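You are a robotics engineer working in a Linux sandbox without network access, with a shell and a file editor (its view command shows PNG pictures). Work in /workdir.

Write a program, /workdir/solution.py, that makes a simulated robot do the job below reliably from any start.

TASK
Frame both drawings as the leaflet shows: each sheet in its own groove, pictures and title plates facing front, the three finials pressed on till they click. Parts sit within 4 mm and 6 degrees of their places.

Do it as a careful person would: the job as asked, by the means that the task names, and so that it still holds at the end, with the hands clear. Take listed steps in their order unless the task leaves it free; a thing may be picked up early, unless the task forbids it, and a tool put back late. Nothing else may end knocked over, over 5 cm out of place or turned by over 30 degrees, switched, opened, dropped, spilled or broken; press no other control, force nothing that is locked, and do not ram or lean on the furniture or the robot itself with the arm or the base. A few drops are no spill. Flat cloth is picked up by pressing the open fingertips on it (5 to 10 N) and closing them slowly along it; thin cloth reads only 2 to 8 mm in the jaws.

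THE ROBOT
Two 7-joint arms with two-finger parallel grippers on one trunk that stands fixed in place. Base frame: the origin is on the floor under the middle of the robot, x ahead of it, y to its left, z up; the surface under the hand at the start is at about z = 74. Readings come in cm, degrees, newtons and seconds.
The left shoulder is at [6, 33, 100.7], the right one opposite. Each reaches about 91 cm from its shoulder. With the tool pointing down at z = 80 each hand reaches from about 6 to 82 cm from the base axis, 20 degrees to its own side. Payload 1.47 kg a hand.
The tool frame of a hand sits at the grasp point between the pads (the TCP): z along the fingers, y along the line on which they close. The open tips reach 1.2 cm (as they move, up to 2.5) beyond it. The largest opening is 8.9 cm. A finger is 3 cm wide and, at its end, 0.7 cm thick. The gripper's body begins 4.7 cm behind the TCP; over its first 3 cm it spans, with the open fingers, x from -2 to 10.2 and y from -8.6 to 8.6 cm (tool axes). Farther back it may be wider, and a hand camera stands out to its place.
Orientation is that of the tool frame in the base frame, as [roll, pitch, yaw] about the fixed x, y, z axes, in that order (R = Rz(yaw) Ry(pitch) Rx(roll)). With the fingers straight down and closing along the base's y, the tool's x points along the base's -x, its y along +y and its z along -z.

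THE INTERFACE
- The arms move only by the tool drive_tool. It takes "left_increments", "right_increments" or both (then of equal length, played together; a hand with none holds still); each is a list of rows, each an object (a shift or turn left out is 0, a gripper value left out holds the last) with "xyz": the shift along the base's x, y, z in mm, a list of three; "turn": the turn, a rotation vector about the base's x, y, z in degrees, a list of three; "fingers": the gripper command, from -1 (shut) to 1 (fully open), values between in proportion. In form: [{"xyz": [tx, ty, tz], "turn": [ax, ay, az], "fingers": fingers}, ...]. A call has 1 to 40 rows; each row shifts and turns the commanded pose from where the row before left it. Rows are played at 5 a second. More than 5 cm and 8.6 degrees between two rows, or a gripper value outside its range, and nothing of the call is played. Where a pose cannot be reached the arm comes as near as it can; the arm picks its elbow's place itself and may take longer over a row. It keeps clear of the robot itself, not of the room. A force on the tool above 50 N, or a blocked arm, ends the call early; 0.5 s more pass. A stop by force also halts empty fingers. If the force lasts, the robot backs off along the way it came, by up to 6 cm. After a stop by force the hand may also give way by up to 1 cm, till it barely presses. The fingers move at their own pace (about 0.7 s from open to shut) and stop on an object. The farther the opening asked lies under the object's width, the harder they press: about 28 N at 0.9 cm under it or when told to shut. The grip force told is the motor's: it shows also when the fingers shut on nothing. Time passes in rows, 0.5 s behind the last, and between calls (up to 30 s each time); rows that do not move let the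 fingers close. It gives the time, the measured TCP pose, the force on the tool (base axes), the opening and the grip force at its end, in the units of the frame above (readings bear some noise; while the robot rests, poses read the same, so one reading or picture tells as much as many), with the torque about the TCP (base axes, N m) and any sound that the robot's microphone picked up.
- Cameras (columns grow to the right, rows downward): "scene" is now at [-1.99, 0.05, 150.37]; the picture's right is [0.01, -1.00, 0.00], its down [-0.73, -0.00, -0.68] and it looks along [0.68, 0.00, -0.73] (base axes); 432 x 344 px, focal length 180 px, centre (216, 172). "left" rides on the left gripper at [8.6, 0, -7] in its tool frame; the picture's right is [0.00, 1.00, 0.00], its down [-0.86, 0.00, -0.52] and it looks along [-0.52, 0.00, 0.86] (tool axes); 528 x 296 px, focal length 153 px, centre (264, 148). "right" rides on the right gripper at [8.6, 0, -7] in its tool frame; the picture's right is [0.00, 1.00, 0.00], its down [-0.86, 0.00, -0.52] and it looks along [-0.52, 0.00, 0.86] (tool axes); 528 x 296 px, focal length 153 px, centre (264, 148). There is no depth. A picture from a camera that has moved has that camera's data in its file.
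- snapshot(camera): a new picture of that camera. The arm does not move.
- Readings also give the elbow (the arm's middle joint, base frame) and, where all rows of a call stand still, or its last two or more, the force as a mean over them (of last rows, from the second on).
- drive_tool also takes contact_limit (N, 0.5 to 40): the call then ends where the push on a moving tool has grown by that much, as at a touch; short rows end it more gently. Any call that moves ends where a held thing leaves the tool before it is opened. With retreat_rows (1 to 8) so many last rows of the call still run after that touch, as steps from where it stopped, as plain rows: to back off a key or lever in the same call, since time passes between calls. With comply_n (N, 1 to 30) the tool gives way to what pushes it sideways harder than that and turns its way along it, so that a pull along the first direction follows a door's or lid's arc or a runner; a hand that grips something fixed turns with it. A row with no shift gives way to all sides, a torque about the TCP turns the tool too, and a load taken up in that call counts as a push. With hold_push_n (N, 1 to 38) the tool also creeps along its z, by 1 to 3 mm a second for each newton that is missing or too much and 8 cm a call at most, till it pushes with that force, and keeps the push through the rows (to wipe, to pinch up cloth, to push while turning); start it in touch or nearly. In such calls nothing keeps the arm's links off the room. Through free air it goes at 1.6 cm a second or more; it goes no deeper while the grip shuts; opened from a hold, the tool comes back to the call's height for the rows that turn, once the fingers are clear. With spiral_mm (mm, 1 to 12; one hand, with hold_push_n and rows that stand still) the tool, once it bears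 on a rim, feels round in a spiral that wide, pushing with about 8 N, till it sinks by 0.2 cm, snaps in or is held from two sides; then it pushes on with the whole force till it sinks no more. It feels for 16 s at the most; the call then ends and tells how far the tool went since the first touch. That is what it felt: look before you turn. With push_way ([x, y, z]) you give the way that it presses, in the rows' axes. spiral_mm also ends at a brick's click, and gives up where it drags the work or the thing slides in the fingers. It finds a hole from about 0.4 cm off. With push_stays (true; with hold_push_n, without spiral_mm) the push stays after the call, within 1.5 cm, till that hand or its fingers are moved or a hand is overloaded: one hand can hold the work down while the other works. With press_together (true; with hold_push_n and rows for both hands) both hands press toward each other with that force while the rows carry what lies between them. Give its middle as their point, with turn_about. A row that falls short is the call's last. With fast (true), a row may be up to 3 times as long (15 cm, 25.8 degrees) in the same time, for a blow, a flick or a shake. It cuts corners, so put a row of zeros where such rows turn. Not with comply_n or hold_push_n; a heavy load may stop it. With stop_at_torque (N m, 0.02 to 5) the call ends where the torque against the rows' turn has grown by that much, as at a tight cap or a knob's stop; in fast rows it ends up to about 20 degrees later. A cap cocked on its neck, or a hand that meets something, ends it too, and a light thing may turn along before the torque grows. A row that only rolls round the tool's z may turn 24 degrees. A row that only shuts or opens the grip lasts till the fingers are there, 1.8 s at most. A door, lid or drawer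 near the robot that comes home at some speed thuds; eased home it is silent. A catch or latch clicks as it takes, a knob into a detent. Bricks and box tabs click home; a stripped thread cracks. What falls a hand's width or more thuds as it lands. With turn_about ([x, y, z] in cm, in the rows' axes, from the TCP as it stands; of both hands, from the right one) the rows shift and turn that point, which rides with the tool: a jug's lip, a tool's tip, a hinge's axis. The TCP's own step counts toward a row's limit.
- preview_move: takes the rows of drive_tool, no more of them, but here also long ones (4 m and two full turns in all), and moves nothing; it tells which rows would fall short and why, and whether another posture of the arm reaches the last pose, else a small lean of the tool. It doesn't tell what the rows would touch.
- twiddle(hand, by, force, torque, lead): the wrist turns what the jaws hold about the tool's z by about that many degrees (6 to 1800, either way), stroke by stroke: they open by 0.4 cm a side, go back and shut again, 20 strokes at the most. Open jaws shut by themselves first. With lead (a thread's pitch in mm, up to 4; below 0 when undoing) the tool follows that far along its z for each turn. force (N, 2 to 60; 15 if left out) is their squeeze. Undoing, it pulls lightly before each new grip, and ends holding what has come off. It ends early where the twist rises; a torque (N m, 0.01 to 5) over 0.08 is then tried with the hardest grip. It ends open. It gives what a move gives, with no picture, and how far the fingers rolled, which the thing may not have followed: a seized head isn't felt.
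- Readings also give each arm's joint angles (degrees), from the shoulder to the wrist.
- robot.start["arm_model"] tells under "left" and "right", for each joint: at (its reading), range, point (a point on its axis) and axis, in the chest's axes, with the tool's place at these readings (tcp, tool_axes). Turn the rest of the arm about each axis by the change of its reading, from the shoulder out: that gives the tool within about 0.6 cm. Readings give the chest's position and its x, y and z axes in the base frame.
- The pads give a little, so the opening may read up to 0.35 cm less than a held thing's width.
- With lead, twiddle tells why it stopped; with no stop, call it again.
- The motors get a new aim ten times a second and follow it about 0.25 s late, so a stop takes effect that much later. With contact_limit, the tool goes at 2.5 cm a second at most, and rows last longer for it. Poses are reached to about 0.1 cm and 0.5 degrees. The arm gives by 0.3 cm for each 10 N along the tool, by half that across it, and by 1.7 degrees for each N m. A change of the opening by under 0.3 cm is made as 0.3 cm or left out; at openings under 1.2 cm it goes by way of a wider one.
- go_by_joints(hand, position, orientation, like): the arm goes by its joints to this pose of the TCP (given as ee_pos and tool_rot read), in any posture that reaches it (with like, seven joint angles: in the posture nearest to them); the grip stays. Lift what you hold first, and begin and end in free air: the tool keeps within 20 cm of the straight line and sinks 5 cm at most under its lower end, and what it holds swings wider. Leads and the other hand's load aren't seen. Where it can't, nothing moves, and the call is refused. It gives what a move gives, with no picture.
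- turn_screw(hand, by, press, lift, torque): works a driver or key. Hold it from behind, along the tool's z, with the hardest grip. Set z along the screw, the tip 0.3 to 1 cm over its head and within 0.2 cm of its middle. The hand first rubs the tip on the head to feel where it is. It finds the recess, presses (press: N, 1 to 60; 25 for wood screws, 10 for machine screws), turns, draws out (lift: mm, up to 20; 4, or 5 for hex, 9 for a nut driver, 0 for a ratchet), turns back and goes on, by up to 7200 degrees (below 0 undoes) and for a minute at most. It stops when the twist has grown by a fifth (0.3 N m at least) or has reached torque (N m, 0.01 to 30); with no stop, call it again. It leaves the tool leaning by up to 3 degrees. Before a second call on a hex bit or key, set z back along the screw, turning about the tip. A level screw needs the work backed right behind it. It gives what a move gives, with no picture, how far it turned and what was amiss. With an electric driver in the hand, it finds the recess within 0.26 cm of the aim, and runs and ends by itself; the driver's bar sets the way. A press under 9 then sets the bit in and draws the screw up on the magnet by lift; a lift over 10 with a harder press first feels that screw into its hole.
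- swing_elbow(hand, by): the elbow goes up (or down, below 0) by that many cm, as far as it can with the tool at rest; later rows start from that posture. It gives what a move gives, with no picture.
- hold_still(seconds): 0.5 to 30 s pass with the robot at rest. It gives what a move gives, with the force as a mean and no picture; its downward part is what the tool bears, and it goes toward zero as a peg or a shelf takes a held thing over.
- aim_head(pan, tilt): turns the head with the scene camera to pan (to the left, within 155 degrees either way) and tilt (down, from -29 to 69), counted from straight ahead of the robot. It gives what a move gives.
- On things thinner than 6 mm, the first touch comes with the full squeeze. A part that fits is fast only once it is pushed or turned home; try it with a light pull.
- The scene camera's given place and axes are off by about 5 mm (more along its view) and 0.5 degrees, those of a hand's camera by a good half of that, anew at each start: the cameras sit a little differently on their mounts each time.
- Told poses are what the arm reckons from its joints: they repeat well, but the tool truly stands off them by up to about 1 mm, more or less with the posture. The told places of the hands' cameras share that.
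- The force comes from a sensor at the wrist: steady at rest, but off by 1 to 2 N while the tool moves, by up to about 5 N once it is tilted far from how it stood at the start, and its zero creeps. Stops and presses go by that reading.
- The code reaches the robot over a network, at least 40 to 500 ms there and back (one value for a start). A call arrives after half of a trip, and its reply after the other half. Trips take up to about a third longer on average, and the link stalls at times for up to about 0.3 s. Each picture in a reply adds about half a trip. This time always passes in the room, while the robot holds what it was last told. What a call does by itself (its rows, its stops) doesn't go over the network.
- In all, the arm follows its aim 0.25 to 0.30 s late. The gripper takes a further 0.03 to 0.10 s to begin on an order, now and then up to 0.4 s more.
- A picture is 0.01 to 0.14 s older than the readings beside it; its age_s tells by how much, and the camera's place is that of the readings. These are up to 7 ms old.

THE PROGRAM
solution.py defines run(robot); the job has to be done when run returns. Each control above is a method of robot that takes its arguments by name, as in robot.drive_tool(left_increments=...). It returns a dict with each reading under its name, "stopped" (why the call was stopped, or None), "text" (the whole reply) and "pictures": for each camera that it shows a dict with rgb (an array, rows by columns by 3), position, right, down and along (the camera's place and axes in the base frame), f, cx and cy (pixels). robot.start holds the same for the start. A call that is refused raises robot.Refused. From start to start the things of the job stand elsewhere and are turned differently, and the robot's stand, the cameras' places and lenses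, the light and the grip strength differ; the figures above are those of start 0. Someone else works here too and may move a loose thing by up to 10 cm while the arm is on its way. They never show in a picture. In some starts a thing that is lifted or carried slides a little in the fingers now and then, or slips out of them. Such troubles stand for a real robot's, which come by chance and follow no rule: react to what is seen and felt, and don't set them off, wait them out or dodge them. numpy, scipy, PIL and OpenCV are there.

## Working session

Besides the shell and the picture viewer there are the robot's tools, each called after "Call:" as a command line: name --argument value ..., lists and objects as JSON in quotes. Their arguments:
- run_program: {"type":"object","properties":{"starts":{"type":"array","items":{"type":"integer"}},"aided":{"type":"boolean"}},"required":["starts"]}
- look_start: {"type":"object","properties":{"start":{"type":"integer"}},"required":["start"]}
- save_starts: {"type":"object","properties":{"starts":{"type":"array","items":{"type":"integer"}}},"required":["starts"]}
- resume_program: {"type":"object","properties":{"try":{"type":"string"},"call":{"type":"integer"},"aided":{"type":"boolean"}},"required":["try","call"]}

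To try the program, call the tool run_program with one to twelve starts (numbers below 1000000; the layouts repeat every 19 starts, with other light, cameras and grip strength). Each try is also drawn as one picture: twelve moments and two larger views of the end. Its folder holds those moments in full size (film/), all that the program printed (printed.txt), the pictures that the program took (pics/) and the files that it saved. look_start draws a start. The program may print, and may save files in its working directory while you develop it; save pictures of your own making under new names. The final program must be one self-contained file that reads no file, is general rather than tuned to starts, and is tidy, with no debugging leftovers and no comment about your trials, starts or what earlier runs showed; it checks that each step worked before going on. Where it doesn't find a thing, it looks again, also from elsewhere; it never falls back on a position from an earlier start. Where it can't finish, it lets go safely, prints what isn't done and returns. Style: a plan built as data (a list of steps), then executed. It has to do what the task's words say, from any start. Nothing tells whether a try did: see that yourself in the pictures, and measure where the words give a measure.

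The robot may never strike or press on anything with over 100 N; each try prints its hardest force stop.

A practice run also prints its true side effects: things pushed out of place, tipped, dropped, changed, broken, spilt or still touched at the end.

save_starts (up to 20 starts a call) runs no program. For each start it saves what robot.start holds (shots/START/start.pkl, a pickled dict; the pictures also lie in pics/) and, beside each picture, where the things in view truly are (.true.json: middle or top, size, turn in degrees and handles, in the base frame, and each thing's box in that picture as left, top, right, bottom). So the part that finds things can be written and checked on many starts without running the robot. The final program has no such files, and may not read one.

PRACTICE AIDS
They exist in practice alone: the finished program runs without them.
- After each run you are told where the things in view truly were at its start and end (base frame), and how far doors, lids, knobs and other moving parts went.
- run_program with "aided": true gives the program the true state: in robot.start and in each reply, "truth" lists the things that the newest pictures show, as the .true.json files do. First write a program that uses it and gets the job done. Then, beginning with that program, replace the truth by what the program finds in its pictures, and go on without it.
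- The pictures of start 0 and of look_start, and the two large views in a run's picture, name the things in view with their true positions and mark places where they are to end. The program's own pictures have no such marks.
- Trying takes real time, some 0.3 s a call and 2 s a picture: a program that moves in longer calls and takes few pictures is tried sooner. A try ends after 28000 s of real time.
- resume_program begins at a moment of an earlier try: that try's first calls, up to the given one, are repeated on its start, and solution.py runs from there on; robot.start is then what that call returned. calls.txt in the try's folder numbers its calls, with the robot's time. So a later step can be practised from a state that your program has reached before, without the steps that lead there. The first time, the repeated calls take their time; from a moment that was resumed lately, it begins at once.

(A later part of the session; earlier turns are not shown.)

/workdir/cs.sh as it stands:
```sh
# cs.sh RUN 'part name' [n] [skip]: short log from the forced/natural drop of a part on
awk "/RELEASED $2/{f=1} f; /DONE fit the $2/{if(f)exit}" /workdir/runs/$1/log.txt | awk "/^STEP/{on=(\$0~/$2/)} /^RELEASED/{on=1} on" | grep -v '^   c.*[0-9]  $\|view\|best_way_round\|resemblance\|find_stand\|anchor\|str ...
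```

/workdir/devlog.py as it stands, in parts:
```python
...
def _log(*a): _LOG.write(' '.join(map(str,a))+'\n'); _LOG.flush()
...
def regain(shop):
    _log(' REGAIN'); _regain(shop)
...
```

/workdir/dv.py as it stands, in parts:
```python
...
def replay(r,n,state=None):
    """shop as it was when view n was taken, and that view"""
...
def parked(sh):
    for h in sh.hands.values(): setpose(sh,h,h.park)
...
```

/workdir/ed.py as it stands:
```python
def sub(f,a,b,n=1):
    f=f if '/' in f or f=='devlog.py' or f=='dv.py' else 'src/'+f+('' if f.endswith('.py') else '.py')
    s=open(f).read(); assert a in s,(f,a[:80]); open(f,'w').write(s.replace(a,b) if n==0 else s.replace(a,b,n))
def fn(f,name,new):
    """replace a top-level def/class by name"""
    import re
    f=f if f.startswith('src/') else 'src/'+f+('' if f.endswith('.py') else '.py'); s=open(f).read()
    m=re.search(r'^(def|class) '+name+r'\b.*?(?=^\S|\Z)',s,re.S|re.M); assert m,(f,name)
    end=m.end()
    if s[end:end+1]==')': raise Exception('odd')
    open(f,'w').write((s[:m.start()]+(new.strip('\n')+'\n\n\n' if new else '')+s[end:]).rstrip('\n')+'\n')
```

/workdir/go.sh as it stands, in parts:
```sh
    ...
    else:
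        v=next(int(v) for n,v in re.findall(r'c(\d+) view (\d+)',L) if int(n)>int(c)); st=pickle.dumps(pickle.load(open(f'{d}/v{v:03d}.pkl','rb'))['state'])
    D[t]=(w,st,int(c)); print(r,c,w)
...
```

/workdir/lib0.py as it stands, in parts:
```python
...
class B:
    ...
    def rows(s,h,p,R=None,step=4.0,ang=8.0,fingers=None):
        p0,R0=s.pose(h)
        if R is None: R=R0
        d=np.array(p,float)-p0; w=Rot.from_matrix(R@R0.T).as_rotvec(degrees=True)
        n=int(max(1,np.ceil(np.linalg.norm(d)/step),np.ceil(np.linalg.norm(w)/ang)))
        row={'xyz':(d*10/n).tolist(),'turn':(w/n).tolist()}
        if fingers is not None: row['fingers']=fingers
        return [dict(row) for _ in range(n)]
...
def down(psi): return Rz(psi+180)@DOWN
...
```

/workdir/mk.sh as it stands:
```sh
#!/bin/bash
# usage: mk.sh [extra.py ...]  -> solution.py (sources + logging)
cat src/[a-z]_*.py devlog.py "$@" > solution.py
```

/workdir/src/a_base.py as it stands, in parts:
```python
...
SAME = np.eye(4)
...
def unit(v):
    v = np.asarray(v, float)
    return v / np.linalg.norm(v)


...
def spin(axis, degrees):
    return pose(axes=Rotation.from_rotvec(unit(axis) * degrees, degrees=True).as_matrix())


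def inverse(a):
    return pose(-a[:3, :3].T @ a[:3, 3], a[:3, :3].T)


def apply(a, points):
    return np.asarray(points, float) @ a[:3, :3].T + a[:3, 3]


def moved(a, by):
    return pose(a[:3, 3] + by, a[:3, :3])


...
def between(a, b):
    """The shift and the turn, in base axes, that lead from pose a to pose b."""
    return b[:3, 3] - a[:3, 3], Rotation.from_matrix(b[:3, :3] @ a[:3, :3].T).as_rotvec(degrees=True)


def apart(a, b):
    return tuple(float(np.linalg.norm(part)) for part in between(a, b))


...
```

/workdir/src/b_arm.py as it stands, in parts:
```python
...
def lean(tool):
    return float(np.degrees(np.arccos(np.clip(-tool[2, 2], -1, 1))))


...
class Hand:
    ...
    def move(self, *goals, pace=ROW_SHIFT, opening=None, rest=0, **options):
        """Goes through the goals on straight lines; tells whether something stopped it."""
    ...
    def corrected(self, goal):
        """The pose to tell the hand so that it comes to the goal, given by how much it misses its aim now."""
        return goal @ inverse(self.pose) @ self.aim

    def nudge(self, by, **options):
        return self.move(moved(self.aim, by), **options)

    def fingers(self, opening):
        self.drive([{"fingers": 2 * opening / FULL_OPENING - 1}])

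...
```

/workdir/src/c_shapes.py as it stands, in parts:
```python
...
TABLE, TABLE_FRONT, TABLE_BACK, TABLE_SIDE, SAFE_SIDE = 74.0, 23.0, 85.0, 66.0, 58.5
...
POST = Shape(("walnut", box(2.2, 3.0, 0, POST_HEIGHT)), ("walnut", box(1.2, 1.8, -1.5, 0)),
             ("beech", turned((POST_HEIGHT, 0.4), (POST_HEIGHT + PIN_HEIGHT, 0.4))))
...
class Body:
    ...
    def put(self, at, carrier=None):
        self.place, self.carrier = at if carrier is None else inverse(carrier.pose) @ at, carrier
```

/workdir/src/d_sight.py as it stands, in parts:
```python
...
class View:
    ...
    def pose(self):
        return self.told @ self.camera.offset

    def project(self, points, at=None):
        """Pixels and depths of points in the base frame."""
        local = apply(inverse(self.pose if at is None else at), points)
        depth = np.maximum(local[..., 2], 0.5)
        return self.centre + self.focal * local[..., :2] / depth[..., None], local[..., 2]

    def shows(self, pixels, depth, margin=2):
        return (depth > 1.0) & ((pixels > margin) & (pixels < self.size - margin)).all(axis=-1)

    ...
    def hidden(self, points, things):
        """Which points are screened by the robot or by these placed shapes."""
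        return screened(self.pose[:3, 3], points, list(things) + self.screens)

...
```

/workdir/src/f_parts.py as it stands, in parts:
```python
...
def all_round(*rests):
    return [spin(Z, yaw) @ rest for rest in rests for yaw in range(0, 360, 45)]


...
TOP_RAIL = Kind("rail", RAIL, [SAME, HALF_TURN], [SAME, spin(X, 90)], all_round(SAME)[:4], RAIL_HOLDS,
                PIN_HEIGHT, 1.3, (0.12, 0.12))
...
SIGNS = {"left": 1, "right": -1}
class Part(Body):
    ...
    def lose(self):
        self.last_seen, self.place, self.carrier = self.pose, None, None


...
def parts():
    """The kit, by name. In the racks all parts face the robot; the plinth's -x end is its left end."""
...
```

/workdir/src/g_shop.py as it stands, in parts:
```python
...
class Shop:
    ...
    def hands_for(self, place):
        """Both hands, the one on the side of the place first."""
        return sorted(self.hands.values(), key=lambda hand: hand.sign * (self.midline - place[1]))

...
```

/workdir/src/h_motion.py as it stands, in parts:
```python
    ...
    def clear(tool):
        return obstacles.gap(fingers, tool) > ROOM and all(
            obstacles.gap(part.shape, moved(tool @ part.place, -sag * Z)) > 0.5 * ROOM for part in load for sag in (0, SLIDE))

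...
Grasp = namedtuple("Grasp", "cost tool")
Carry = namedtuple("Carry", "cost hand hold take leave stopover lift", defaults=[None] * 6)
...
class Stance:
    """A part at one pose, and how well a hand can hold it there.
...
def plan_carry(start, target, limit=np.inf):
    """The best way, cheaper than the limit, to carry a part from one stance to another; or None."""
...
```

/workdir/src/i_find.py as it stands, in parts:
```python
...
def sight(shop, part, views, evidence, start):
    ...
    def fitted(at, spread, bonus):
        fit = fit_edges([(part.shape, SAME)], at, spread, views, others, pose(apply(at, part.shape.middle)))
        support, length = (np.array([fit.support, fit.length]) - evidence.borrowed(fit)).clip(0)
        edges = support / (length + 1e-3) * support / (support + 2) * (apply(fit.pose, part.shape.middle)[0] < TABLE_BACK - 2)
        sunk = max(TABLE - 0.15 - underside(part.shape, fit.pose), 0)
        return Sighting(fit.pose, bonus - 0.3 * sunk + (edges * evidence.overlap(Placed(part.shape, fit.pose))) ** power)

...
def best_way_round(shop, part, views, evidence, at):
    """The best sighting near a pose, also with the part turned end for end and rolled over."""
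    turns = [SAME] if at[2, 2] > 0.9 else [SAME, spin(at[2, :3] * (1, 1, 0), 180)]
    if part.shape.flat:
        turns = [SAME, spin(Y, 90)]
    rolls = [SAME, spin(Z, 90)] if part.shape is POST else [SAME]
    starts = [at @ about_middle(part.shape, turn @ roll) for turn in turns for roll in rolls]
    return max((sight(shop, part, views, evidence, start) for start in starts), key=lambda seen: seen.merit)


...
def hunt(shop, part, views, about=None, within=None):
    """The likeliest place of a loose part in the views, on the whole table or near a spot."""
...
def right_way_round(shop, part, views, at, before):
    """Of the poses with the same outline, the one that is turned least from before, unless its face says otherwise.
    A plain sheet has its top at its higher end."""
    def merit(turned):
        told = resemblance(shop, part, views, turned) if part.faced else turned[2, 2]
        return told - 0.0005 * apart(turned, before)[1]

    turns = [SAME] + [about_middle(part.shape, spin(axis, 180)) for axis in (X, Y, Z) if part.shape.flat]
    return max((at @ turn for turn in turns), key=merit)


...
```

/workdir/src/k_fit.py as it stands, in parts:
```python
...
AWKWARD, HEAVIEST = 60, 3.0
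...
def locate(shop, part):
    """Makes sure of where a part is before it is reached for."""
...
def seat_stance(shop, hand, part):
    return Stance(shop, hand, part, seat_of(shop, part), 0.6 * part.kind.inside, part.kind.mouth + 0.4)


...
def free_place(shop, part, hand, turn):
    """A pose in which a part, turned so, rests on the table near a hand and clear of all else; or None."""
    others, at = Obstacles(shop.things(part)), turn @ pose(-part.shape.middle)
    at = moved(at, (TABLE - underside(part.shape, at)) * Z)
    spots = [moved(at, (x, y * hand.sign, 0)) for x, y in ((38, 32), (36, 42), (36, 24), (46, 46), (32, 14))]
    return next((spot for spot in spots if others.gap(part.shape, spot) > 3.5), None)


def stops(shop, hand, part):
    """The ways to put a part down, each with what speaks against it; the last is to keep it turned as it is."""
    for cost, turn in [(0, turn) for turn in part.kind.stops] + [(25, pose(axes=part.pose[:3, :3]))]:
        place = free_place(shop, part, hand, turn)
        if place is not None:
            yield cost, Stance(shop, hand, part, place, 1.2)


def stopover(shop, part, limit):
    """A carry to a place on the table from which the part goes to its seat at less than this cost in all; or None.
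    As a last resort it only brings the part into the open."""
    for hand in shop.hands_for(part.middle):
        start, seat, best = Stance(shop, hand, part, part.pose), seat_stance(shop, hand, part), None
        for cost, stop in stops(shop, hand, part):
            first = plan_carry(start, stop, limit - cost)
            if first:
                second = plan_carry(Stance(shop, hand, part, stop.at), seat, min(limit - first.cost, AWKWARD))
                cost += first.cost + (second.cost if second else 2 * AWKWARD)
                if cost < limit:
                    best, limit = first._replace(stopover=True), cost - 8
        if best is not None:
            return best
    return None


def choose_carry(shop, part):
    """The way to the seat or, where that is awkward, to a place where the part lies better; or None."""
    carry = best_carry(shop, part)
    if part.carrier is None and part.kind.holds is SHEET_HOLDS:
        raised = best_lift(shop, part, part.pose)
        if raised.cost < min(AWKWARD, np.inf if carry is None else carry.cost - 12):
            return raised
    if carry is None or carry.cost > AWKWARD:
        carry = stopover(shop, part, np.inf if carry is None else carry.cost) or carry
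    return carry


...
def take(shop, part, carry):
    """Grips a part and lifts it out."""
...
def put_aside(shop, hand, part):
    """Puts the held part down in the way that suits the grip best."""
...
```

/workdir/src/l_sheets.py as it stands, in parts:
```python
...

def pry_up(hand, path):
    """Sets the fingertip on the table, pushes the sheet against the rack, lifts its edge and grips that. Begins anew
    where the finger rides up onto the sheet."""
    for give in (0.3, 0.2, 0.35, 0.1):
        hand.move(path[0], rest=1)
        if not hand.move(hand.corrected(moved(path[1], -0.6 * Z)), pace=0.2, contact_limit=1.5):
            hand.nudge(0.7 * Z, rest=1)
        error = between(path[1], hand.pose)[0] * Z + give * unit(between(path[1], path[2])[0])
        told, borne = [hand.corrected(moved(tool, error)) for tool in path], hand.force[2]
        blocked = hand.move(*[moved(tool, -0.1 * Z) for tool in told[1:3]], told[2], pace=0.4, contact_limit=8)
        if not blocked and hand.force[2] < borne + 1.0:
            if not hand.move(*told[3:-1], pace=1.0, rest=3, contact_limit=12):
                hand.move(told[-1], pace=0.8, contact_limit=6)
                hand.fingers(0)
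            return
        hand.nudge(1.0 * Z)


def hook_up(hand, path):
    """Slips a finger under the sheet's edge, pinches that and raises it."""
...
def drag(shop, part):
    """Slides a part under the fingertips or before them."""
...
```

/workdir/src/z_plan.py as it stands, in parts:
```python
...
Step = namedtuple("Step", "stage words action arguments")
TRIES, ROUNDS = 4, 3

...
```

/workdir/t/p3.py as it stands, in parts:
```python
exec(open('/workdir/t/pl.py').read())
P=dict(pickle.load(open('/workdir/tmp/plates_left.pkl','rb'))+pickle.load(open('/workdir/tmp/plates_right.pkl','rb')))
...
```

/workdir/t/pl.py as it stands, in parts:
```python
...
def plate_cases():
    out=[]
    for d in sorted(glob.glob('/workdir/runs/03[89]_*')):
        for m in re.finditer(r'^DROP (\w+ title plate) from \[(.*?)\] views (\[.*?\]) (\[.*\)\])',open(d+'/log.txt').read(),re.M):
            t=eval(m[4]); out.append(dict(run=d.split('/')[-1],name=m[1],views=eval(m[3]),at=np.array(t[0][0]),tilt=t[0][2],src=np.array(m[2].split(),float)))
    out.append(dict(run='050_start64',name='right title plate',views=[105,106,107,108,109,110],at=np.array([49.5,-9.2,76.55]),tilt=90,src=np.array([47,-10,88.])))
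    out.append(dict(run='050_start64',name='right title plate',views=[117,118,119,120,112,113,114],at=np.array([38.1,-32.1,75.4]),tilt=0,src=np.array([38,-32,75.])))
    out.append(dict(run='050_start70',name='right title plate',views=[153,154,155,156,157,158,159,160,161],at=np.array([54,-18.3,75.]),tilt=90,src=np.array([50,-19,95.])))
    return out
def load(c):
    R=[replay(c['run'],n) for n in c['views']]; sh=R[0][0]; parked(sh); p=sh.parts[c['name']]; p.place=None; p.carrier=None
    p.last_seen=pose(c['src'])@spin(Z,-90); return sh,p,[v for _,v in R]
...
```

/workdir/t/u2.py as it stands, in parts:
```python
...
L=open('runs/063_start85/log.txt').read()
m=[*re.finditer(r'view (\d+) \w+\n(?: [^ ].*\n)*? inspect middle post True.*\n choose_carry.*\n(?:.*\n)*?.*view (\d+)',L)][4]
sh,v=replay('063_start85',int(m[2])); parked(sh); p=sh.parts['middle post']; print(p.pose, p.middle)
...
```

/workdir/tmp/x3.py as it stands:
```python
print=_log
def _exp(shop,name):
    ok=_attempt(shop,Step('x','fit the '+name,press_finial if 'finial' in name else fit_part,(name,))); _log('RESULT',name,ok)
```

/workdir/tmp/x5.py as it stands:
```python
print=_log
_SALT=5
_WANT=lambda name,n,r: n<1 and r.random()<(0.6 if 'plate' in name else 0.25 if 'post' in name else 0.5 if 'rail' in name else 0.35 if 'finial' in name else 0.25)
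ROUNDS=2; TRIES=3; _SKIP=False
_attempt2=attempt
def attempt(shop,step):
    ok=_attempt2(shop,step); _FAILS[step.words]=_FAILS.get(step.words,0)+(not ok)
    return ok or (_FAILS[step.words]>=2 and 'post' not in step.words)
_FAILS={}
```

```bash
cd /workdir && cat > t/hs.py <<'E'
# regression of the first hunt after each drop
exec(open('/workdir/t/pl.py').read())
def hunt_cases(pat='079_*'):
    out=[]
    for d in sorted(glob.glob('/workdir/runs/'+pat)):
        L=open(d+'/log.txt').read().split('\n')
        for i,l in enumerate(L):
            m=re.match(r'RELEASED (.*) \d+ \d+ ',l)
            if not m: continue
            name=m[1]; j=next((j for j in range(i,len(L)) if L[j].startswith(' hunt '+name)),None)
            if j is None: continue
            vs=[int(x) for k in range(i,j) for x in re.findall(r'view (\d+)',L[k])]
            sc=max(k for k,v in enumerate(vs) if pickle.load(open(f'{d}/v{v:03d}.pkl','rb'))['cam']=='scene')
            out.append(dict(run=d.split('/')[-1],name=name,views=vs[sc:],log=L[j]))
    return out
def true_of(p,V):
    key={'drawing':'study'}.get(p.kind.name,p.kind.name.split()[-1])
    return [np.array(t['centre']) for v in V for t in v.truth if key in t['name']]
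def run_case(c):
    R=[replay(c['run'],n) for n in c['views']]; sh=R[0][0]; parked(sh); p=sh.parts[c['name']]; V=[v for _,v in R]
    if p.known: p.lose()
    s=hunt(sh,p,V,p.last_seen[:3,3],26); m=apply(s.pose,p.shape.middle)
    e=min([np.linalg.norm(m-t) for t in true_of(p,V)],default=-1)
    return s,m,e,sh,p,V
E
cat > t/hs1.py <<'E'
exec(open('/workdir/t/hs.py').read())
import os
for i,c in enumerate(hunt_cases()):
    if i%2!=int(os.environ['H']) or not re.search(os.environ.get('N',''),c['name']): continue
    s,m,e,*_=run_case(c); old=re.search(r'(\d\.\d\d) \[(.*?)\]',c['log']); d=np.linalg.norm(np.array(old[2].split(),float)-m)
    print(i,c['run'][9:],c['name'],old[1],f'{s.merit:.2f} moved {d:.1f} err {e:.1f}',flush=True)
E
./py - <<'E'
from ed import *
sub('i_find','''        edges = support / (length + 1e-3) * support / (support + 2) * (apply(fit.pose, part.shape.middle)[0] < TABLE_BACK - 2)
''','''        points = apply(fit.pose, part.shape.filling)
        shown = np.mean(np.any([view.shows(*view.project(points)) & ~view.hidden(points, others) for view in views], axis=0))
        edges = support / (length + 1e-3) * support / (support + 2) * min(3 * shown, 1) * (points[:, 0].mean() < TABLE_BACK - 2)
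''')
sub('i_find','''    rolls = [SAME, spin(Z, 90)] if part.shape is POST else [SAME]
''','''    rolls = [spin(Z, roll) for roll in (range(0, 180, 45) if part.shape is POST else [0])]
''')
E
(H=0 ./py - < t/hs1.py > tmp/h0.txt 2>&1 &  H=1 ./py - < t/hs1.py > tmp/h1.txt 2>&1; wait); sort -n tmp/h0.txt tmp/h1.txt | awk '{printf "%s | ", $0; if(NR%2==0) print ""}'
```

```text
0 10 right backing 0.79 0.79 moved 0.0 err 0.4 | 1 10 right mount 0.84 0.84 moved 0.0 err 0.1 | 
2 11 middle post 0.87 0.87 moved 0.0 err 0.1 | 3 11 right drawing 0.94 0.94 moved 0.0 err 0.1 | 
4 11 left pane 0.86 0.86 moved 0.0 err 0.2 | 5 11 top rail 0.84 0.84 moved 0.0 err 0.1 | 
6 12 left drawing 0.90 0.90 moved 0.0 err 0.1 | 7 12 left mount 0.76 0.76 moved 0.0 err 0.2 | 
8 12 left pane 0.76 0.76 moved 0.0 err 0.2 | 9 12 top rail 0.87 0.87 moved 0.0 err 0.1 | 
10 12 left title plate 0.84 0.84 moved 0.0 err 0.1 | 11 13 right mount 0.54 0.54 moved 0.0 err 2.4 | 
12 13 top rail 0.82 0.82 moved 0.0 err 0.2 | 13 13 left finial 0.59 0.59 moved 0.0 err 0.7 | 
14 13 left title plate 0.92 0.92 moved 0.0 err 0.1 | 15 13 right title plate 0.83 0.83 moved 0.0 err 0.1 | 
16 14 top rail 0.37 0.37 moved 0.0 err 10.8 | 17 14 right finial 0.75 0.75 moved 0.0 err 40.4 | 
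18 14 middle finial 0.74 0.74 moved 0.0 err 19.6 | 19 14 left title plate 0.46 0.46 moved 0.0 err 0.3 | 
20 14 right title plate 0.80 0.80 moved 0.0 err 0.1 | 21 15 left mount 0.88 0.88 moved 0.0 err 0.2 | 
22 15 right mount 0.50 0.80 moved 13.2 err 0.3 | 23 15 right finial 0.62 0.62 moved 0.0 err 0.1 | 
24 15 left finial 0.70 0.70 moved 0.0 err 0.2 | 25 15 left title plate 1.01 1.01 moved 0.0 err 0.2 | 
26 15 right title plate 0.92 0.92 moved 0.0 err 0.2 | 27 16 left drawing 0.86 0.86 moved 0.0 err 0.1 | 
28 16 right finial 0.47 0.47 moved 0.0 err 1.1 | 29 16 left title plate 0.83 0.83 moved 0.0 err 0.1 | 
30 17 left backing 0.93 0.93 moved 0.0 err 0.1 | 31 17 top rail 0.84 0.84 moved 0.0 err 0.0 | 
32 17 left title plate 0.99 0.99 moved 0.0 err 0.1 | 33 18 middle post 0.52 0.52 moved 0.0 err 2.2 | 
34 7 right drawing 0.39 0.39 moved 0.0 err 16.4 | 35 7 left mount 0.79 0.79 moved 0.0 err 0.2 | 
36 7 right finial 0.72 0.72 moved 0.0 err 0.2 | 37 7 right title plate 0.56 0.65 moved 31.7 err 1.2 | 
38 8 left post 0.89 0.89 moved 0.0 err 0.2 | 39 8 right post 0.90 0.90 moved 0.0 err 0.0 | 
40 8 left backing 0.81 0.81 moved 0.0 err 0.2 | 41 8 left drawing 0.92 0.92 moved 0.0 err 0.1 | 
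42 8 left mount 0.79 0.79 moved 0.0 err 0.2 | 43 8 top rail 0.43 0.43 moved 0.0 err 8.2 | 
44 8 left finial 0.41 0.41 moved 0.0 err 9.1 | 45 8 left title plate 0.94 0.94 moved 0.0 err 0.2 | 
46 9 left drawing 0.62 0.63 moved 0.3 err 2.3 | 47 9 right drawing 0.95 0.95 moved 0.0 err 0.3 | 
48 9 right mount 0.82 0.82 moved 0.0 err 0.1 | 49 9 top rail 0.85 0.85 moved 0.0 err 0.8 | 
50 9 right title plate 0.77 0.77 moved 0.0 err 0.2 | 
```

```bash
cd /workdir && grep -n "view\|STEP\|choose_carry\|inspect" runs/079_start14/log.txt | awk -F: '$1>330' | grep -A22 -m1 "view 81" | cut -c1-120; for s in 8 9 11; do ./cs.sh 079_start$s "top rail" 9; done
```

```text
465:   c329 view 81 scene
469:STEP fit the top rail c329
470:   c330 view 82 scene
472:   c333 view 83 right
474:   c336 view 84 right
476:   c339 view 85 right
480:   c342 view 86 right
482:   c345 view 87 right
484:   c348 view 88 right
486:   c351 view 89 right
490:   c354 view 90 right
492:   c357 view 91 right
494: inspect top rail True err [-0.05  0.17  0.03] yaw -0.2 tilt 43 [1.1s]
495: choose_carry False [0.0s]
499:STEP fit the top rail c359
500:STEP fit the top rail c359
502:   c362 view 92 right
504:   c365 view 93 right
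506: inspect top rail True err [-0.06  0.16  0.06] yaw -0.2 tilt 43 [1.1s]
507: choose_carry False [0.0s]
515:STEP fit the top rail c371
517:   c374 view 94 right
520:   c378 view 95 right
RELEASED 11 18 0.0
top rail: forced
 hunt 0.81 [ 63.44 -15.32 83.63] up [ 0.63 -0.39 -0.68]
c719 inspect True err [-0.06 0.08 0.13] yaw 179.7 tilt 47
 cc False
top rail: the cannot be taken as it lies
FAILED top rail
c737 inspect True err [-0.01 0.1 0.03] yaw 179.6 tilt 47
 cc False
RELEASED 8 18 0.0
top rail: forced
 hunt 0.85 [ 64.26 -18.79 77.07] up [0. 0. 1.]
c662 inspect True err [ 0.86 -0.1 0.13] yaw -0.3 tilt 180
 cc right cost 14.5 hold 0 w 3.2 cam -10 lean 0 -> 87 0 False
 measure  [ 0.06 -0.05 0.09 0.02 0.16 -0.08] over seat [-0.34 -4.62 5.43 -0.05 -0.26] err [-0.02 0.94 0.11] yaw -0.3 tilt 180
 measure  [-0.04 0.01 0.03 -0.01 -0.44 0.11] over seat [ 0.16 0.04 3.09 -1.27 -0.69] err [0.01 0.92 0.07] yaw -0.2 tilt 179
 measure  [ 0.05 -0. -0.08 0. 0.64 -0.08] over seat [ 0.07 -0.05 2.65 -1.15 -0.4 ] err [0.02 1. 0.14] yaw 0.3 tilt 180
 measure  [-0.06 0.01 0.06 -0.01 -0.38 0.09] over seat [ 0.05 0.19 2.56 -0.23 -0.23] err [0.06 0.92 0.04] yaw 0.1 tilt 180
RELEASED 17 18 0.0
top rail: forced
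 hunt 0.84 [46.64 2.24 74.59] up [-0. 0. 1.]
c586 inspect True err [-0.05 -0.03 0.03] yaw -0.2 tilt 180
 cc False
top rail: the cannot be taken as it lies
FAILED top rail
c607 inspect True err [-0.06 -0.03 0.03] yaw -0.3 tilt 180
 cc False
```

```bash
cd /workdir && ./py - <<'E'
from ed import *
sub('i_find','''    A plain sheet has its top at its higher end."""''','''    A plain sheet, or the rail, has its top at its higher end."""''')
sub('i_find','''for axis in (X, Y, Z) if part.shape.flat]''','''for axis in (X, Y, Z) if part.shape.flat or part.kind is TOP_RAIL]''')
E
./py - <<'E'
from dv import *
for r,n in (('079_start14',93),):
    sh,v=replay(r,n); parked(sh); p=sh.parts['top rail']; print(p.pose)
    p.put(right_way_round(sh,p,[],p.pose,p.pose)); print(p.pose)
    c=choose_carry(sh,p); print(c and (c.cost,c.hand.side,c.stopover,lean(c.take),lean(c.leave),c.take[:3,3]))
E
grep -n "hunt top rail 0.81" -A12 runs/079_start8/log.txt | grep view | head -3; ./cs.sh 079_start15 "left title plate" 22
```

```text
[[  0.73  -0.06  -0.68  62.46]
 [ -0.05  -1.     0.03 -14.35]
 [ -0.68   0.01  -0.73  84.17]
 [  0.     0.     0.     1.  ]]
[[  0.73   0.06   0.68  61.65]
 [ -0.05   1.    -0.03 -14.32]
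 [ -0.68  -0.01   0.73  83.29]
 [  0.     0.     0.     1.  ]]
(np.float64(33.994202023303174), 'right', None, 23.095635289730435, 20.008309538556123, array([ 59.66, -14.13,  87.69]))
1065-   c740 view 157 right
1068-   c745 view 158 right
RELEASED 8 15 0.0
left title plate: forced
 hunt 1.01 [47.26 9.29 76.56] up [0. 1. 0.]
c922 inspect True err [-0.12 0.11 -0.01] yaw -179.8 tilt 90
 cc left cost 99.7 hold 30 w 2.8 cam -127 lean 45 -> -127 45 True
c959 inspect True err [-0.17 0.08 0.03] yaw 180.0 tilt 90
 cc left cost 26.8 hold 10 w 5.6 cam -34 lean 30 -> -34 30 True
c986 inspect True err [-0.09 0.08 0.04] yaw -179.9 tilt 90
 cc left cost 26.8 hold 10 w 5.6 cam -34 lean 30 -> -34 30 True
c1013 inspect True err [-0.09 0.07 0.03] yaw -179.9 tilt 90
 cc left cost 26.8 hold 10 w 5.6 cam -34 lean 30 -> -34 30 True
c1040 inspect True err [-0.16 0.09 0.04] yaw -179.3 tilt 90
 cc left cost 26.8 hold 10 w 5.6 cam -34 lean 30 -> -34 30 True
c1067 inspect True err [-0.11 0.12 0.02] yaw 180.0 tilt 90
 cc left cost 26.7 hold 10 w 5.6 cam -35 lean 30 -> -35 30 True
c1094 inspect True err [-0.14 0.13 0.04] yaw -179.7 tilt 90
 cc left cost 26.8 hold 10 w 5.6 cam -35 lean 30 -> -35 30 True
left title plate: the does not come to lie well
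c1125 inspect True err [-0.16 0.07 0.02] yaw -179.7 tilt 90
 cc left cost 26.8 hold 10 w 5.6 cam -35 lean 30 -> -35 30 True
c1152 inspect True err [-0.16 0.13 0.05] yaw -179.8 tilt 90
 cc left cost 26.8 hold 10 w 5.6 cam -35 lean 30 -> -35 30 True
```

```bash
cd /workdir && ./py - <<'E'
from dv import *
sh,v=replay('079_start15',207); parked(sh); p=sh.parts['left title plate']; print(p.pose,p.carrier)
h=sh.hands['left']; t=time.time()
S=[s for c,s in stops(sh,h,p)]
seat=seat_stance(sh,h,p)
print([ (lambda c: c and int(c.cost))(plan_carry(Stance(sh,h,p,s.at),seat,90)) for s in S],time.time()-t)
for yaw in range(0,360,45):
    at=free_place(sh,p,h,spin(Z,yaw)@pose(axes=p.pose[:3,:3])); st=Stance(sh,h,p,at)
    r=[plan_carry(st,s,150) for s in S[:16]]
    d=plan_carry(st,seat,200)
    print(yaw,d and int(d.cost),[c and int(c.cost) for c in r],round(time.time()-t))
E
```

```text
[[-0.56 -0.   -0.83 38.24]
 [-0.83  0.    0.56 31.84]
 [-0.    1.   -0.   74.32]
 [ 0.    0.    0.    1.  ]] None
[None, None, None, None, 79, 70, 69, 80, 43, 31, 27, 29, 39, 70, None, 68, None] 11.28152847290039
0 None [None, None, None, None, None, None, None, None, None, None, None, None, None, None, 112, 122] 12
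45 None [None, None, None, None, None, None, None, None, 141, None, None, None, 144, 144, 143, 142] 13
90 None [None, None, None, None, None, None, None, None, None, None, None, None, None, None, 93, 103] 14
135 None [None, None, None, None, None, None, None, None, 70, 110, None, 105, 73, 63, 61, 60] 15
180 None [None, None, None, None, None, None, None, None, 62, 102, None, 100, 65, 65, 63, 62] 15
225 None [None, None, None, None, None, None, None, None, 61, 101, None, 99, 64, 58, 57, 56] 15
270 None [None, None, None, None, None, None, None, None, 80, 120, None, 116, 83, 73, 59, 69] 16
315 None [None, None, None, None, None, None, None, None, None, None, None, None, None, None, 75, 85] 16
```

```bash
cd /workdir && grep -n "stops(\|stopover" src/*.py devlog.py tmp/stress.py tmp/x5.py tmp/x3.py | grep -v "^src/k_fit" ; ./py - <<'E'
from ed import *
fn('k_fit','stops','''
def stops(shop, hand, part, turns):
    """The stances in which a part, turned in these ways, may be put down."""
    places = (free_place(shop, part, hand, turn) for turn in turns)
    return [Stance(shop, hand, part, place, 1.2) for place in places if place is not None]


def by_way_of(start, places, onward, limit):
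    """The best carry to one of these stances; its cost includes what `onward` tells for the rest of the way."""
    best = Carry(limit)
    for stop in places:
        first = plan_carry(start, stop, limit)
        cost = first.cost + onward(stop, limit - first.cost) if first else np.inf
        if cost < limit:
            best, limit = first._replace(cost=cost, stopover=True), cost - 8
    return best
''')
fn('k_fit','stopover','''
def stopover(shop, hand, part, limit):
    """A carry to a place on the table from which the part goes to its seat at less than this cost in all; or None.
    If need be, the part is first only turned round as it lies and brought into the open."""
    start, seat = Stance(shop, hand, part, part.pose), seat_stance(shop, hand, part)
    usual, lying = stops(shop, hand, part, part.kind.stops), stops(shop, hand, part, all_round(pose(axes=part.pose[:3, :3])))
    anew = functools.cache(lambda stop: Stance(shop, hand, part, stop.at))

    def to_seat(stop, most):
        carry = plan_carry(anew(stop), seat, min(most, AWKWARD))
        return carry.cost if carry else 2 * AWKWARD

    def to_usual(stop, most):
        direct = to_seat(stop, most - 25)
        return 25 + (direct if direct < AWKWARD else by_way_of(anew(stop), usual, to_seat, min(most - 25, 4 * AWKWARD)).cost)

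    best = by_way_of(start, usual, to_seat, limit)
    if best.cost > 1.5 * AWKWARD:
        turned = by_way_of(start, [stop for stop in lying if max(apart(stop.at, part.pose)) > 5], to_usual, best.cost - 8)
        best = turned if turned.hand else best
    return best if best.hand else None
''')
sub('k_fit','''    if carry is None or carry.cost > AWKWARD:
        carry = stopover(shop, part, np.inf if carry is None else carry.cost) or carry
    return carry
''','''    limit = np.inf if carry is None else carry.cost
    detours = (stopover(shop, hand, part, limit) for hand in shop.hands_for(part.middle) if limit > AWKWARD)
    return next(filter(None, detours), carry)
''')
sub('k_fit','''    for cost, stop in stops(shop, hand, part):
        grasp = stop.grasp(hold)
        if cost + grasp.cost <= best.cost:
            best = Grasp(cost + grasp.cost, stop.at @ hold.tool if grasp.tool is None else grasp.tool)
''','''    for cost, turns in ((0, part.kind.stops), (25, [pose(axes=part.pose[:3, :3])])):
        for stop in stops(shop, hand, part, turns):
            grasp = stop.grasp(hold)
            if cost + grasp.cost <= best.cost:
                best = Grasp(cost + grasp.cost, stop.at @ hold.tool if grasp.tool is None else grasp.tool)
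''')
E
cat > t/so1.py <<'E'
from dv import *
import re,os
# all first choose_carry states with a stopover in run 079/078
for d in sorted(glob.glob('/workdir/runs/07[89]_*'))[int(os.environ['H'])::2]:
    L=open(d+'/log.txt').read().split('\n'); seen={}
    for i,l in enumerate(L):
        if l.startswith(' choose_carry') and ' True' in l and 'LIFT' not in l:
            name=[x for x in L[:i] if x.startswith('STEP')][-1].split('fit the ')[1].rsplit(' c',1)[0]
            seen[name]=seen.get(name,0)+1
            if seen[name]>2: continue
            n=next(int(m[1]) for x in L[i:] for m in [re.search(r'view (\d+)',x)] if m)
            sh,v=replay(d.split('/')[-1],n); parked(sh); p=sh.parts[name]; t=time.time()
            if not p.known or p.held: continue
            c=choose_carry(sh,p); at=c and c.leave@inverse(c.hold.tool)
            print(d[-11:],name,'old',' '.join(l.split()[1:8]),'new',c and (c.hand.side,int(c.cost),c.hold.cost,c.hold.width,c.stopover,'up',at[2,:3].round(1).tolist(),p.pose[2,:3].round(1).tolist()),f'{time.time()-t:.0f}s',flush=True)
E
(H=0 ./py - < t/so1.py > tmp/h0.txt 2>&1 &  H=1 ./py - < t/so1.py > tmp/h1.txt 2>&1; wait); cat tmp/h0.txt tmp/h1.txt | sed "s/[',]//g; s/title //" | cut -c1-170
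```

```text
src/h_motion.py:131:Carry = namedtuple("Carry", "cost hand hold take leave stopover lift", defaults=[None] * 6)
devlog.py:60:_wrap('choose_carry',lambda a,r:r is not None and f'{r.hand.side} cost {r.cost:.1f} hold {r.hold.cost} w {r.hold.width} cam {bearing(r.take[:3,0]):.0f} lean {lean(r.take):.0f} -> {bearing(r.leave[:3,0]):.0f} {lean(r.leave):.0f} {bool(r.stopover)}'+(f' LIFT op {r.lift.opening}' if r.lift else ''))
tmp/stress.py:10:    if part.carry.stopover or not _WANT(part.name,n,r):
tmp/stress.py:11:        _DROPS[part.name]=n+(not part.carry.stopover)*99; return _deliver(shop,hand,part)
Still running in the background as job /tmp/bash_jobs.1000/53bc8de8e4c5 (pid 18555).
```

```bash
cd /workdir && cat tmp/h0.txt tmp/h1.txt | sed "s/[',]//g; s/title //" | cut -c1-170
```

```text
78_start107 left post old left cost 56.7 hold 26 w 2.2 new (left 109 26 2.2 True up [0.0 1.0 0.0] [-0.0 1.0 -0.0]) 47s
78_start111 left finial old left cost 28.9 hold 3 w 1.9 new (left 69 3 1.9 True up [-0.9 -0.5 0.1] [-1.0 -0.0 0.1]) 120s
78_start111 right plate old right cost 31.9 hold 0 w 5.6 new (right 67 0 5.6 True up [0.0 0.0 1.0] [-0.0 0.0 1.0]) 27s
78_start113 middle finial old left cost 19.7 hold 3 w 1.9 new (left 73 3 1.9 True up [1.0 0.3 0.1] [-1.0 0.0 0.1]) 108s
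78_start115 right plate old right cost 31.5 hold 0 w 5.6 new (right 72 0 5.6 True up [0.0 0.0 1.0] [-0.0 0.0 1.0]) 26s
78_start117 right post old right cost 46.7 hold 20 w 3.0 new (right 97 20 3.0 True up [-1.0 0.0 0.0] [-1.0 -0.0 -0.0]) 45s
78_start117 right finial old right cost 46.8 hold 7 w 1.9 new (right 67 7 1.9 True up [0.0 0.0 1.0] [-1.0 0.0 0.1]) 144s
78_start108 left finial old left cost 48.0 hold 7 w 1.9 new (left 69 7 1.9 True up [-0.0 0.0 1.0] [-1.0 0.1 0.1]) 119s
78_start110 left finial old left cost 38.4 hold 7 w 1.9 new (left 72 7 1.9 True up [-1.0 -0.3 0.1] [-1.0 -0.1 0.1]) 88s
78_start110 middle finial old left cost 41.1 hold 7 w 1.9 new (left 82 7 1.9 True up [0.9 -0.5 0.1] [-1.0 -0.1 0.1]) 144s
78_start112 middle finial old left cost 32.0 hold 7 w 1.9 new (left 70 7 1.9 True up [-1.0 0.3 0.1] [-1.0 0.1 0.1]) 118s
78_start114 right finial old right cost 29.1 hold 7 w 1.9 new (right 71 7 1.9 True up [-1.0 0.3 0.1] [-1.0 0.1 0.1]) 84s
```

```bash
cd /workdir && grep -h "choose_carry.* True" runs/078_*/log.txt | grep -o "\[[0-9.]*s\]" | tr '\n' ' '; echo; awk '/STEP fit the left drawing c403/,/could not be raised/' runs/079_start8/log.txt | grep -v "view\|best_way\|resembl" | cut -c1-140 | tail -24
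```

```text
[19.3s] [155.0s] [117.9s] [170.7s] [162.2s] [33.7s] [159.9s] [127.1s] [104.6s] [38.4s] [16.3s] [213.3s] [34.7s] [191.9s] 
 best_lift [49.38 23.06 74.17] 11.6 right pry True lean 0 [0.2s]
 choose_carry right cost 11.6 hold 0 w 0.3 cam 90 lean 20 -> 91 0 False LIFT op 4.0 [0.2s]
   c411 t812.6 drive l n18 [33.9, 41.89, 109.76] F [0.0, 0.3, 0.4] op 8.89  
   c413 t819.5 drive r n27 [38.48, 22.85, 78.97] F [-0.4, 0.4, -0.1] op 4.0  
   c414 t820.5 drive r n2 [38.47, 22.84, 78.99] F [-0.7, 0.4, 0.2] op 4.0  
   c415 t824.3 drive r n16 [38.44, 23.02, 76.38] F [-0.2, 0.2, 0.5] op 4.0 stopped in row 16 (right hand): the force on  
   c416 t827.2 drive r n11 [42.11, 23.04, 76.36] F [-3.4, 0.2, 2.0] op 4.0  
   c417 t828.0 drive r n1 [42.13, 22.99, 77.32] F [-2.0, 0.8, -0.1] op 3.96  
   c418 t829.2 drive r n3 [38.43, 22.84, 79.02] F [-0.4, 0.1, 0.4] op 4.0  
   c419 t833.1 drive r n16 [38.46, 22.98, 76.4] F [-0.6, 0.4, 0.3] op 4.0 stopped in row 16 (right hand): the force on  
   c420 t835.9 drive r n11 [42.06, 23.05, 76.39] F [-3.0, 0.1, 1.8] op 4.0  
   c421 t836.8 drive r n1 [42.16, 22.98, 77.37] F [-2.1, -0.4, -0.2] op 3.96  
   c422 t838.0 drive r n3 [38.47, 22.81, 79.02] F [-0.1, 0.1, 0.0] op 4.0  
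   c423 t841.8 drive r n16 [38.47, 22.99, 76.38] F [0.0, 0.0, 0.1] op 4.0 stopped in row 16 (right hand): the force on  
   c424 t844.7 drive r n11 [42.15, 22.95, 76.38] F [-3.7, 0.0, 2.3] op 4.0  
   c425 t845.6 drive r n1 [42.21, 22.94, 77.24] F [-2.7, -1.0, -0.8] op 3.96  
   c426 t846.8 drive r n3 [38.47, 22.77, 79.03] F [-0.3, 0.5, -0.1] op 4.0  
   c427 t850.6 drive r n16 [38.51, 22.96, 76.38] F [0.2, 0.0, 0.4] op 4.0 stopped in row 16 (right hand): the force on  
   c428 t853.5 drive r n11 [41.99, 22.96, 76.4] F [-1.1, 1.0, 0.4] op 3.96  
   c429 t861.8 drive r n36 [52.47, 22.94, 88.13] F [-0.5, 0.0, -0.4] op 4.0  
   c430 t863.2 drive r n4 [53.49, 23.0, 87.41] F [-0.8, 0.4, -0.1] op 4.0  
   c431 t864.4 drive r n1 [53.5, 22.99, 87.4] F [0.0, 0.6, -0.2] op 0.0  
   c432 t866.2 drive r n5 [53.44, 22.99, 90.42] F [0.0, 0.3, 0.4] op 4.0  
fit the left drawing: the left drawing could not be raised
```

```bash
cd /workdir && cat > t/pry2.py <<'E'
import glob,re,sys,numpy as np
for d in sorted(glob.glob('runs/0[5-7]*_*')):
    try: L=open(d+'/log.txt').read().split('\n')
    except: continue
    i=0
    while i<len(L):
        if 'LIFT op 4.0' in L[i] and 'choose_carry' in L[i]:
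            name=[l for l in L[:i] if l.startswith('STEP')][-1].split()[-2]
            j=i+1; rows=[]
            while j<len(L) and not L[j].startswith(('STEP','fit the',' REGAIN',' anchor',' !')) and 'view' not in L[j]:
                m=re.search(r' drive . n(\d+) (\[.*?\]) F (\[.*?\]) op (\S+)',L[j])
                if m: rows.append((int(m[1]),np.array(eval(m[2])),np.array(eval(m[3])),float(m[4]),'stopped' in L[j]))
                j+=1
            ok=j>=len(L) or 'could not be raised' not in L[j]; o=''
            for k in range(2,len(rows)-1):
                a,b,c=rows[k-1:k+2]; s=b[1]-a[1]
                if a[1][2]<77.2 and b[1][2]<77.2 and np.hypot(*s[:2])>1:
                    w=s*(1,1,0)/np.hypot(*s[:2]); f0=rows[k-2][2]
                    o+=f" |{-(b[2]-f0)@w:.1f} z{b[2][2]-a[2][2]:.1f}{'S' if b[4] else ''}"+(f" >{-(c[2]-f0)@w:.1f}" if c[0]==1 else ' go')
            if o: print(d[5:8],d.split('start')[1],name[:4],'OK ' if ok else 'BAD',o)
            i=j
        i+=1
E
python3 t/pry2.py | tail -48 | cut -c1-120; cat tmp/h0.txt tmp/h1.txt | grep 079 | sed "s/[',]//g; s/title //" | cut -c1-150
```

```text
059 75 back BAD  |1.4 z1.7 go
059 75 back BAD  |0.9 z2.2 go
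059 75 back OK   |2.2 z0.5 go
062 65 pane OK   |0.2 z-0.8 go
078 113 moun OK   |2.6 z0.7 go
079 11 draw OK   |2.3 z1.2 >1.6 |1.3 z0.9 go
079 11 draw OK   |2.9 z1.6 >1.8 |3.0 z0.7 go
079 12 draw OK   |3.2 z1.1 >1.8 |2.6 z1.4 >1.5 |2.3 z0.6 go
079 12 pane BAD  |3.2 z1.5 >1.7 |3.2 z1.2 >1.7 |3.2 z1.6 >1.9 |1.5 z0.5 go
079 12 pane OK   |3.0 z1.2 >1.8 |2.6 z0.6 go
079 12 pane BAD  |1.0 z2.6 >0.1 |3.2 z1.4 >1.9 |1.5 z1.0 >1.0 |0.5 z0.8 go
079 12 pane BAD  |2.8 z0.7 go
079 12 pane BAD  |2.5 z0.5 go
079 15 moun BAD  |2.3 z0.7 go
079 15 moun OK   |1.8 z0.6 go
079 17 back OK   |3.0 z1.1 >1.7 |2.5 z0.7 go
079 8 draw BAD  |2.7 z1.5 >1.3 |2.6 z1.5 >1.7 |3.6 z2.2 >2.6 |0.8 z0.0 go
079 8 draw BAD  |1.8 z1.3 >1.9 |1.4 z0.3 go
079 8 draw OK   |2.3 z0.6 go
079 8 moun OK   |2.6 z1.1 >1.7 |2.1 z1.3 >1.7 |2.3 z-0.1 go
079 9 draw BAD  |-0.3 z3.6S >-0.9 |0.3 z4.4S >0.4 |-1.7 z4.2S >-0.3 |3.9 z2.2 >0.3
079 9 draw BAD  |2.5 z1.1 >1.6 |2.1 z1.5 >1.2 |2.8 z1.5 >1.3 |0.6 z1.0 >0.2
079 9 draw OK   |2.5 z0.2 go
```

```bash
cd /workdir && cat tmp/stress.py; echo ---; cat tmp/x5.py; echo ---; cat tmp/x3.py; ./py - <<'E'
from ed import *
fn('l_sheets','pry_up','''
def pry_up(hand, path):
    """Sets the fingertip on the table, pushes the sheet against the rack, lifts its edge and grips that. Begins anew
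    where the finger comes up without the edge."""
    way = unit(between(path[1], path[2])[0])
    for give in (0.3, 0.2, 0.4, 0.3):
        hand.move(path[0], rest=3)
        free = hand.force
        if not hand.move(hand.corrected(moved(path[1], -0.6 * Z)), pace=0.2, contact_limit=1.5):
            hand.nudge(0.7 * Z, rest=1)
        told = [hand.corrected(moved(tool, between(path[1], hand.pose)[0] * Z + give * way)) for tool in path]
        if hand.move(*[moved(tool, -0.1 * Z) for tool in told[1:3]], *told[2:5], pace=0.4, rest=3, contact_limit=8):
            hand.nudge(1.0 * Z)
        elif (free - hand.force) @ way > 0.7:
            if not hand.move(*told[5:-1], pace=1.0, rest=3, contact_limit=12):
                hand.move(told[-1], pace=0.8, contact_limit=6)
                hand.fingers(0)
            return
''')
sub('z_plan','TRIES, ROUNDS = 4, 3','TRIES, ROUNDS = 6, 3')
E
sed -n '/def move/,/def fingers/p' src/b_arm.py
```

```text
# forced slips for practice: _WANT(name,rng) -> how many times to drop it
import random as _r
_DROPS={}
def _truth_of(shop,part):
    key={'drawing':'study'}.get(part.kind.name,part.kind.name.split()[-1]); c=[t for t in (_T[0] or []) if key in t['name']]
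    return [(t['centre'],t['yaw'],t['tilt']) for t in c]
_deliver=deliver
def deliver(shop,hand,part):
    n=_DROPS.get(part.name,0); r=_r.Random(f"{part.name}{n}{_SALT}{shop.link.robot.start['left_ee_pos']}{shop.link.robot.start['pictures']['scene']['f'] if 'scene' in shop.link.robot.start.get('pictures',{}) else 0}")
    if part.carry.stopover or not _WANT(part.name,n,r):
        _DROPS[part.name]=n+(not part.carry.stopover)*99; return _deliver(shop,hand,part)
    _DROPS[part.name]=n+1
    park(shop,shop.other_hand(hand)); path=best_route(shop,hand,hover_over_seat(shop,hand,part))
    if path is None: return _deliver(shop,hand,part)
    path=stations(hand.aim,*path)[:40]; k=r.randrange(1+len(path)//5,len(path)+1); P=[hand.aim]+path[:k+2]
    rows=[{"xyz":(10*w).tolist(),"turn":t.tolist()} for w,t in map(between,P,P[1:])][:40]; rows[k-1]['fingers']=min(1,2*(hand.opening+1.2)/8.9-1)
    shop.link.call('drive_tool',**{hand.side+'_increments':rows}); hand.aim=hand.pose
    try: hand.fingers(0)
    except Slipped: pass
    _log('RELEASED',part.name,k,len(path),hand.opening); _pk.dump(_state(shop),open(f'state_c{_N[1]}.pkl','wb'))
    raise Slipped('forced')
_locate=locate
def locate(shop,part):
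    if not part.known or part.carrier is None: _pk.dump(_state(shop),open(f'state_c{_N[1]}.pkl','wb')); _log('STEP fit the '+part.name,f'c{_N[1]}')
    _locate(shop,part)
_SALT=0
print=_log
---
print=_log
_SALT=5
_WANT=lambda name,n,r: n<1 and r.random()<(0.6 if 'plate' in name else 0.25 if 'post' in name else 0.5 if 'rail' in name else 0.35 if 'finial' in name else 0.25)
ROUNDS=2; TRIES=3; _SKIP=False
_attempt2=attempt
def attempt(shop,step):
    ok=_attempt2(shop,step); _FAILS[step.words]=_FAILS.get(step.words,0)+(not ok)
    return ok or (_FAILS[step.words]>=2 and 'post' not in step.words)
_FAILS={}
---
print=_log
def _exp(shop,name):
    ok=_attempt(shop,Step('x','fit the '+name,press_finial if 'finial' in name else fit_part,(name,))); _log('RESULT',name,ok)
    def move(self, *goals, pace=ROW_SHIFT, opening=None, rest=0, **options):
        """Goes through the goals on straight lines; tells whether something stopped it."""
        path = [self.aim] + stations(self.aim, *goals, pace=pace, sweep=min(5 * pace, ROW_TURN))
        path += [path[-1]] * rest
        for first in range(0, len(path) - 1, MOST_ROWS):
            part = path[first:first + MOST_ROWS + 1]
            rows = rows_along(part)
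            if opening is not None:
                rows[0]["fingers"] = 2 * opening / FULL_OPENING - 1
            if self.drive(rows, **options):
                fine = [blend(a, b, share) for a, b in zip(part, part[1:]) for share in np.linspace(0, 1, 21)]
                self.aim = min(fine, key=lambda p: np.dot(apart(p, self.pose), (1.0, 0.05)))
                return True
            self.aim = part[-1]
        return False

    def gets_along(self, path):
        """Whether the robot itself expects to keep to a path."""
        marks = [self.aim] + path[::-int(np.ceil(len(path) / MOST_ROWS))][::-1]
        return f"{self.side} hand would fall short" not in self.link.ask("preview_move", **{f"{self.side}_increments": rows_along(marks)})

    def corrected(self, goal):
        """The pose to tell the hand so that it comes to the goal, given by how much it misses its aim now."""
        return goal @ inverse(self.pose) @ self.aim

    def nudge(self, by, **options):
        return self.move(moved(self.aim, by), **options)

    def fingers(self, opening):
```

```bash
cd /workdir && cat > tmp/x6.py <<'E'
print=_log
import random as _r
def _cycle(shop,name,count):
    part=shop.parts[name]; done=0
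    for k in range(14):
        try:
            _log('STEP fit the '+name,f'c{_N[1]}')
            if not part.held:
                locate(shop,part); carry=choose_carry(shop,part)
                if carry is None: drag(shop,part); continue
                (take if carry.lift is None else raise_sheet)(shop,part,carry)
                done+=carry.lift is not None
            _log('HELD',name,done); part.shunned.clear()
            put_aside(shop,part.carrier,part)
            if done>=count: return
        except Blocked as e:
            _log('BLOCKED',e); return
        except Trouble as e:
            _log(f'fit the {name}:',e)
            with contextlib.suppress(Trouble): regain(shop)
def run(robot):
    _first(robot)
_first=_RUN0
_mp=make_plan
def make_plan():
    r=_r.Random(str(_SEED[0])); kinds=['drawing','pane','mount','backing']; r.shuffle(kinds)
    return _mp()[:1]+[Step('x'+s,'cycle '+s,_cycle,(f'{s} {k}',2)) for s,k in zip(SIGNS,kinds)]+_mp()[-1:]
E
sed -n '/^def run/,$p' devlog.py | head -30
```

```text
def run(robot):
    _pk.dump({k:v for k,v in robot.start.items() if k!='pictures'},open('start.pkl','wb'))
    try: _run(robot)
    except SystemExit: pass
    except Exception: print(_tb.format_exc()[-900:]); _log(_tb.format_exc())
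    print('calls',_N[1],'views',_N[0],'cpu',round(_tm.process_time()))
_cs=check_seated
def check_seated(shop,hand,part):
    got=[]; lk=shop.look; shop.look=lambda n:(got.append(lk(n)),got[-1])[1]
    try: _cs(shop,hand,part)
    finally:
        del shop.look
        if got and part.known:
            at=part.pose; f=fit_edges([(part.shape,SAME)],at,[0.25,0.25,0.3,3,2,2] if part.shape.radius<5 else [0.2,0.2,0.3,1,0.5,1],got,shop.things(part),pose(part.middle))
            _log(f' seated {part.name} share {f.share:.2f} len {f.length:.0f} off {apply(inverse(at)@f.pose,part.shape.middle)-part.shape.middle} {apart(at,f.pose)[1]:.1f}')
```

```bash
cd /workdir && python3 - <<'E'
s=open('tmp/x6.py').read()
s=s.replace('''def run(robot):
    _first(robot)
_first=_RUN0
''','''_first=run; _SEED=[0]
def run(robot):
    _SEED[0]=robot.start['left_ee_pos']; _first(robot)
''')
open('tmp/x6.py','w').write(s)
E
./mk.sh tmp/x6.py; python3 -c "import ast;ast.parse(open('solution.py').read())"; cat tmp/h0.txt tmp/h1.txt | grep 079 | sed "s/[',]//g; s/title //" | cut -c1-150
```

```text
(no output)
```

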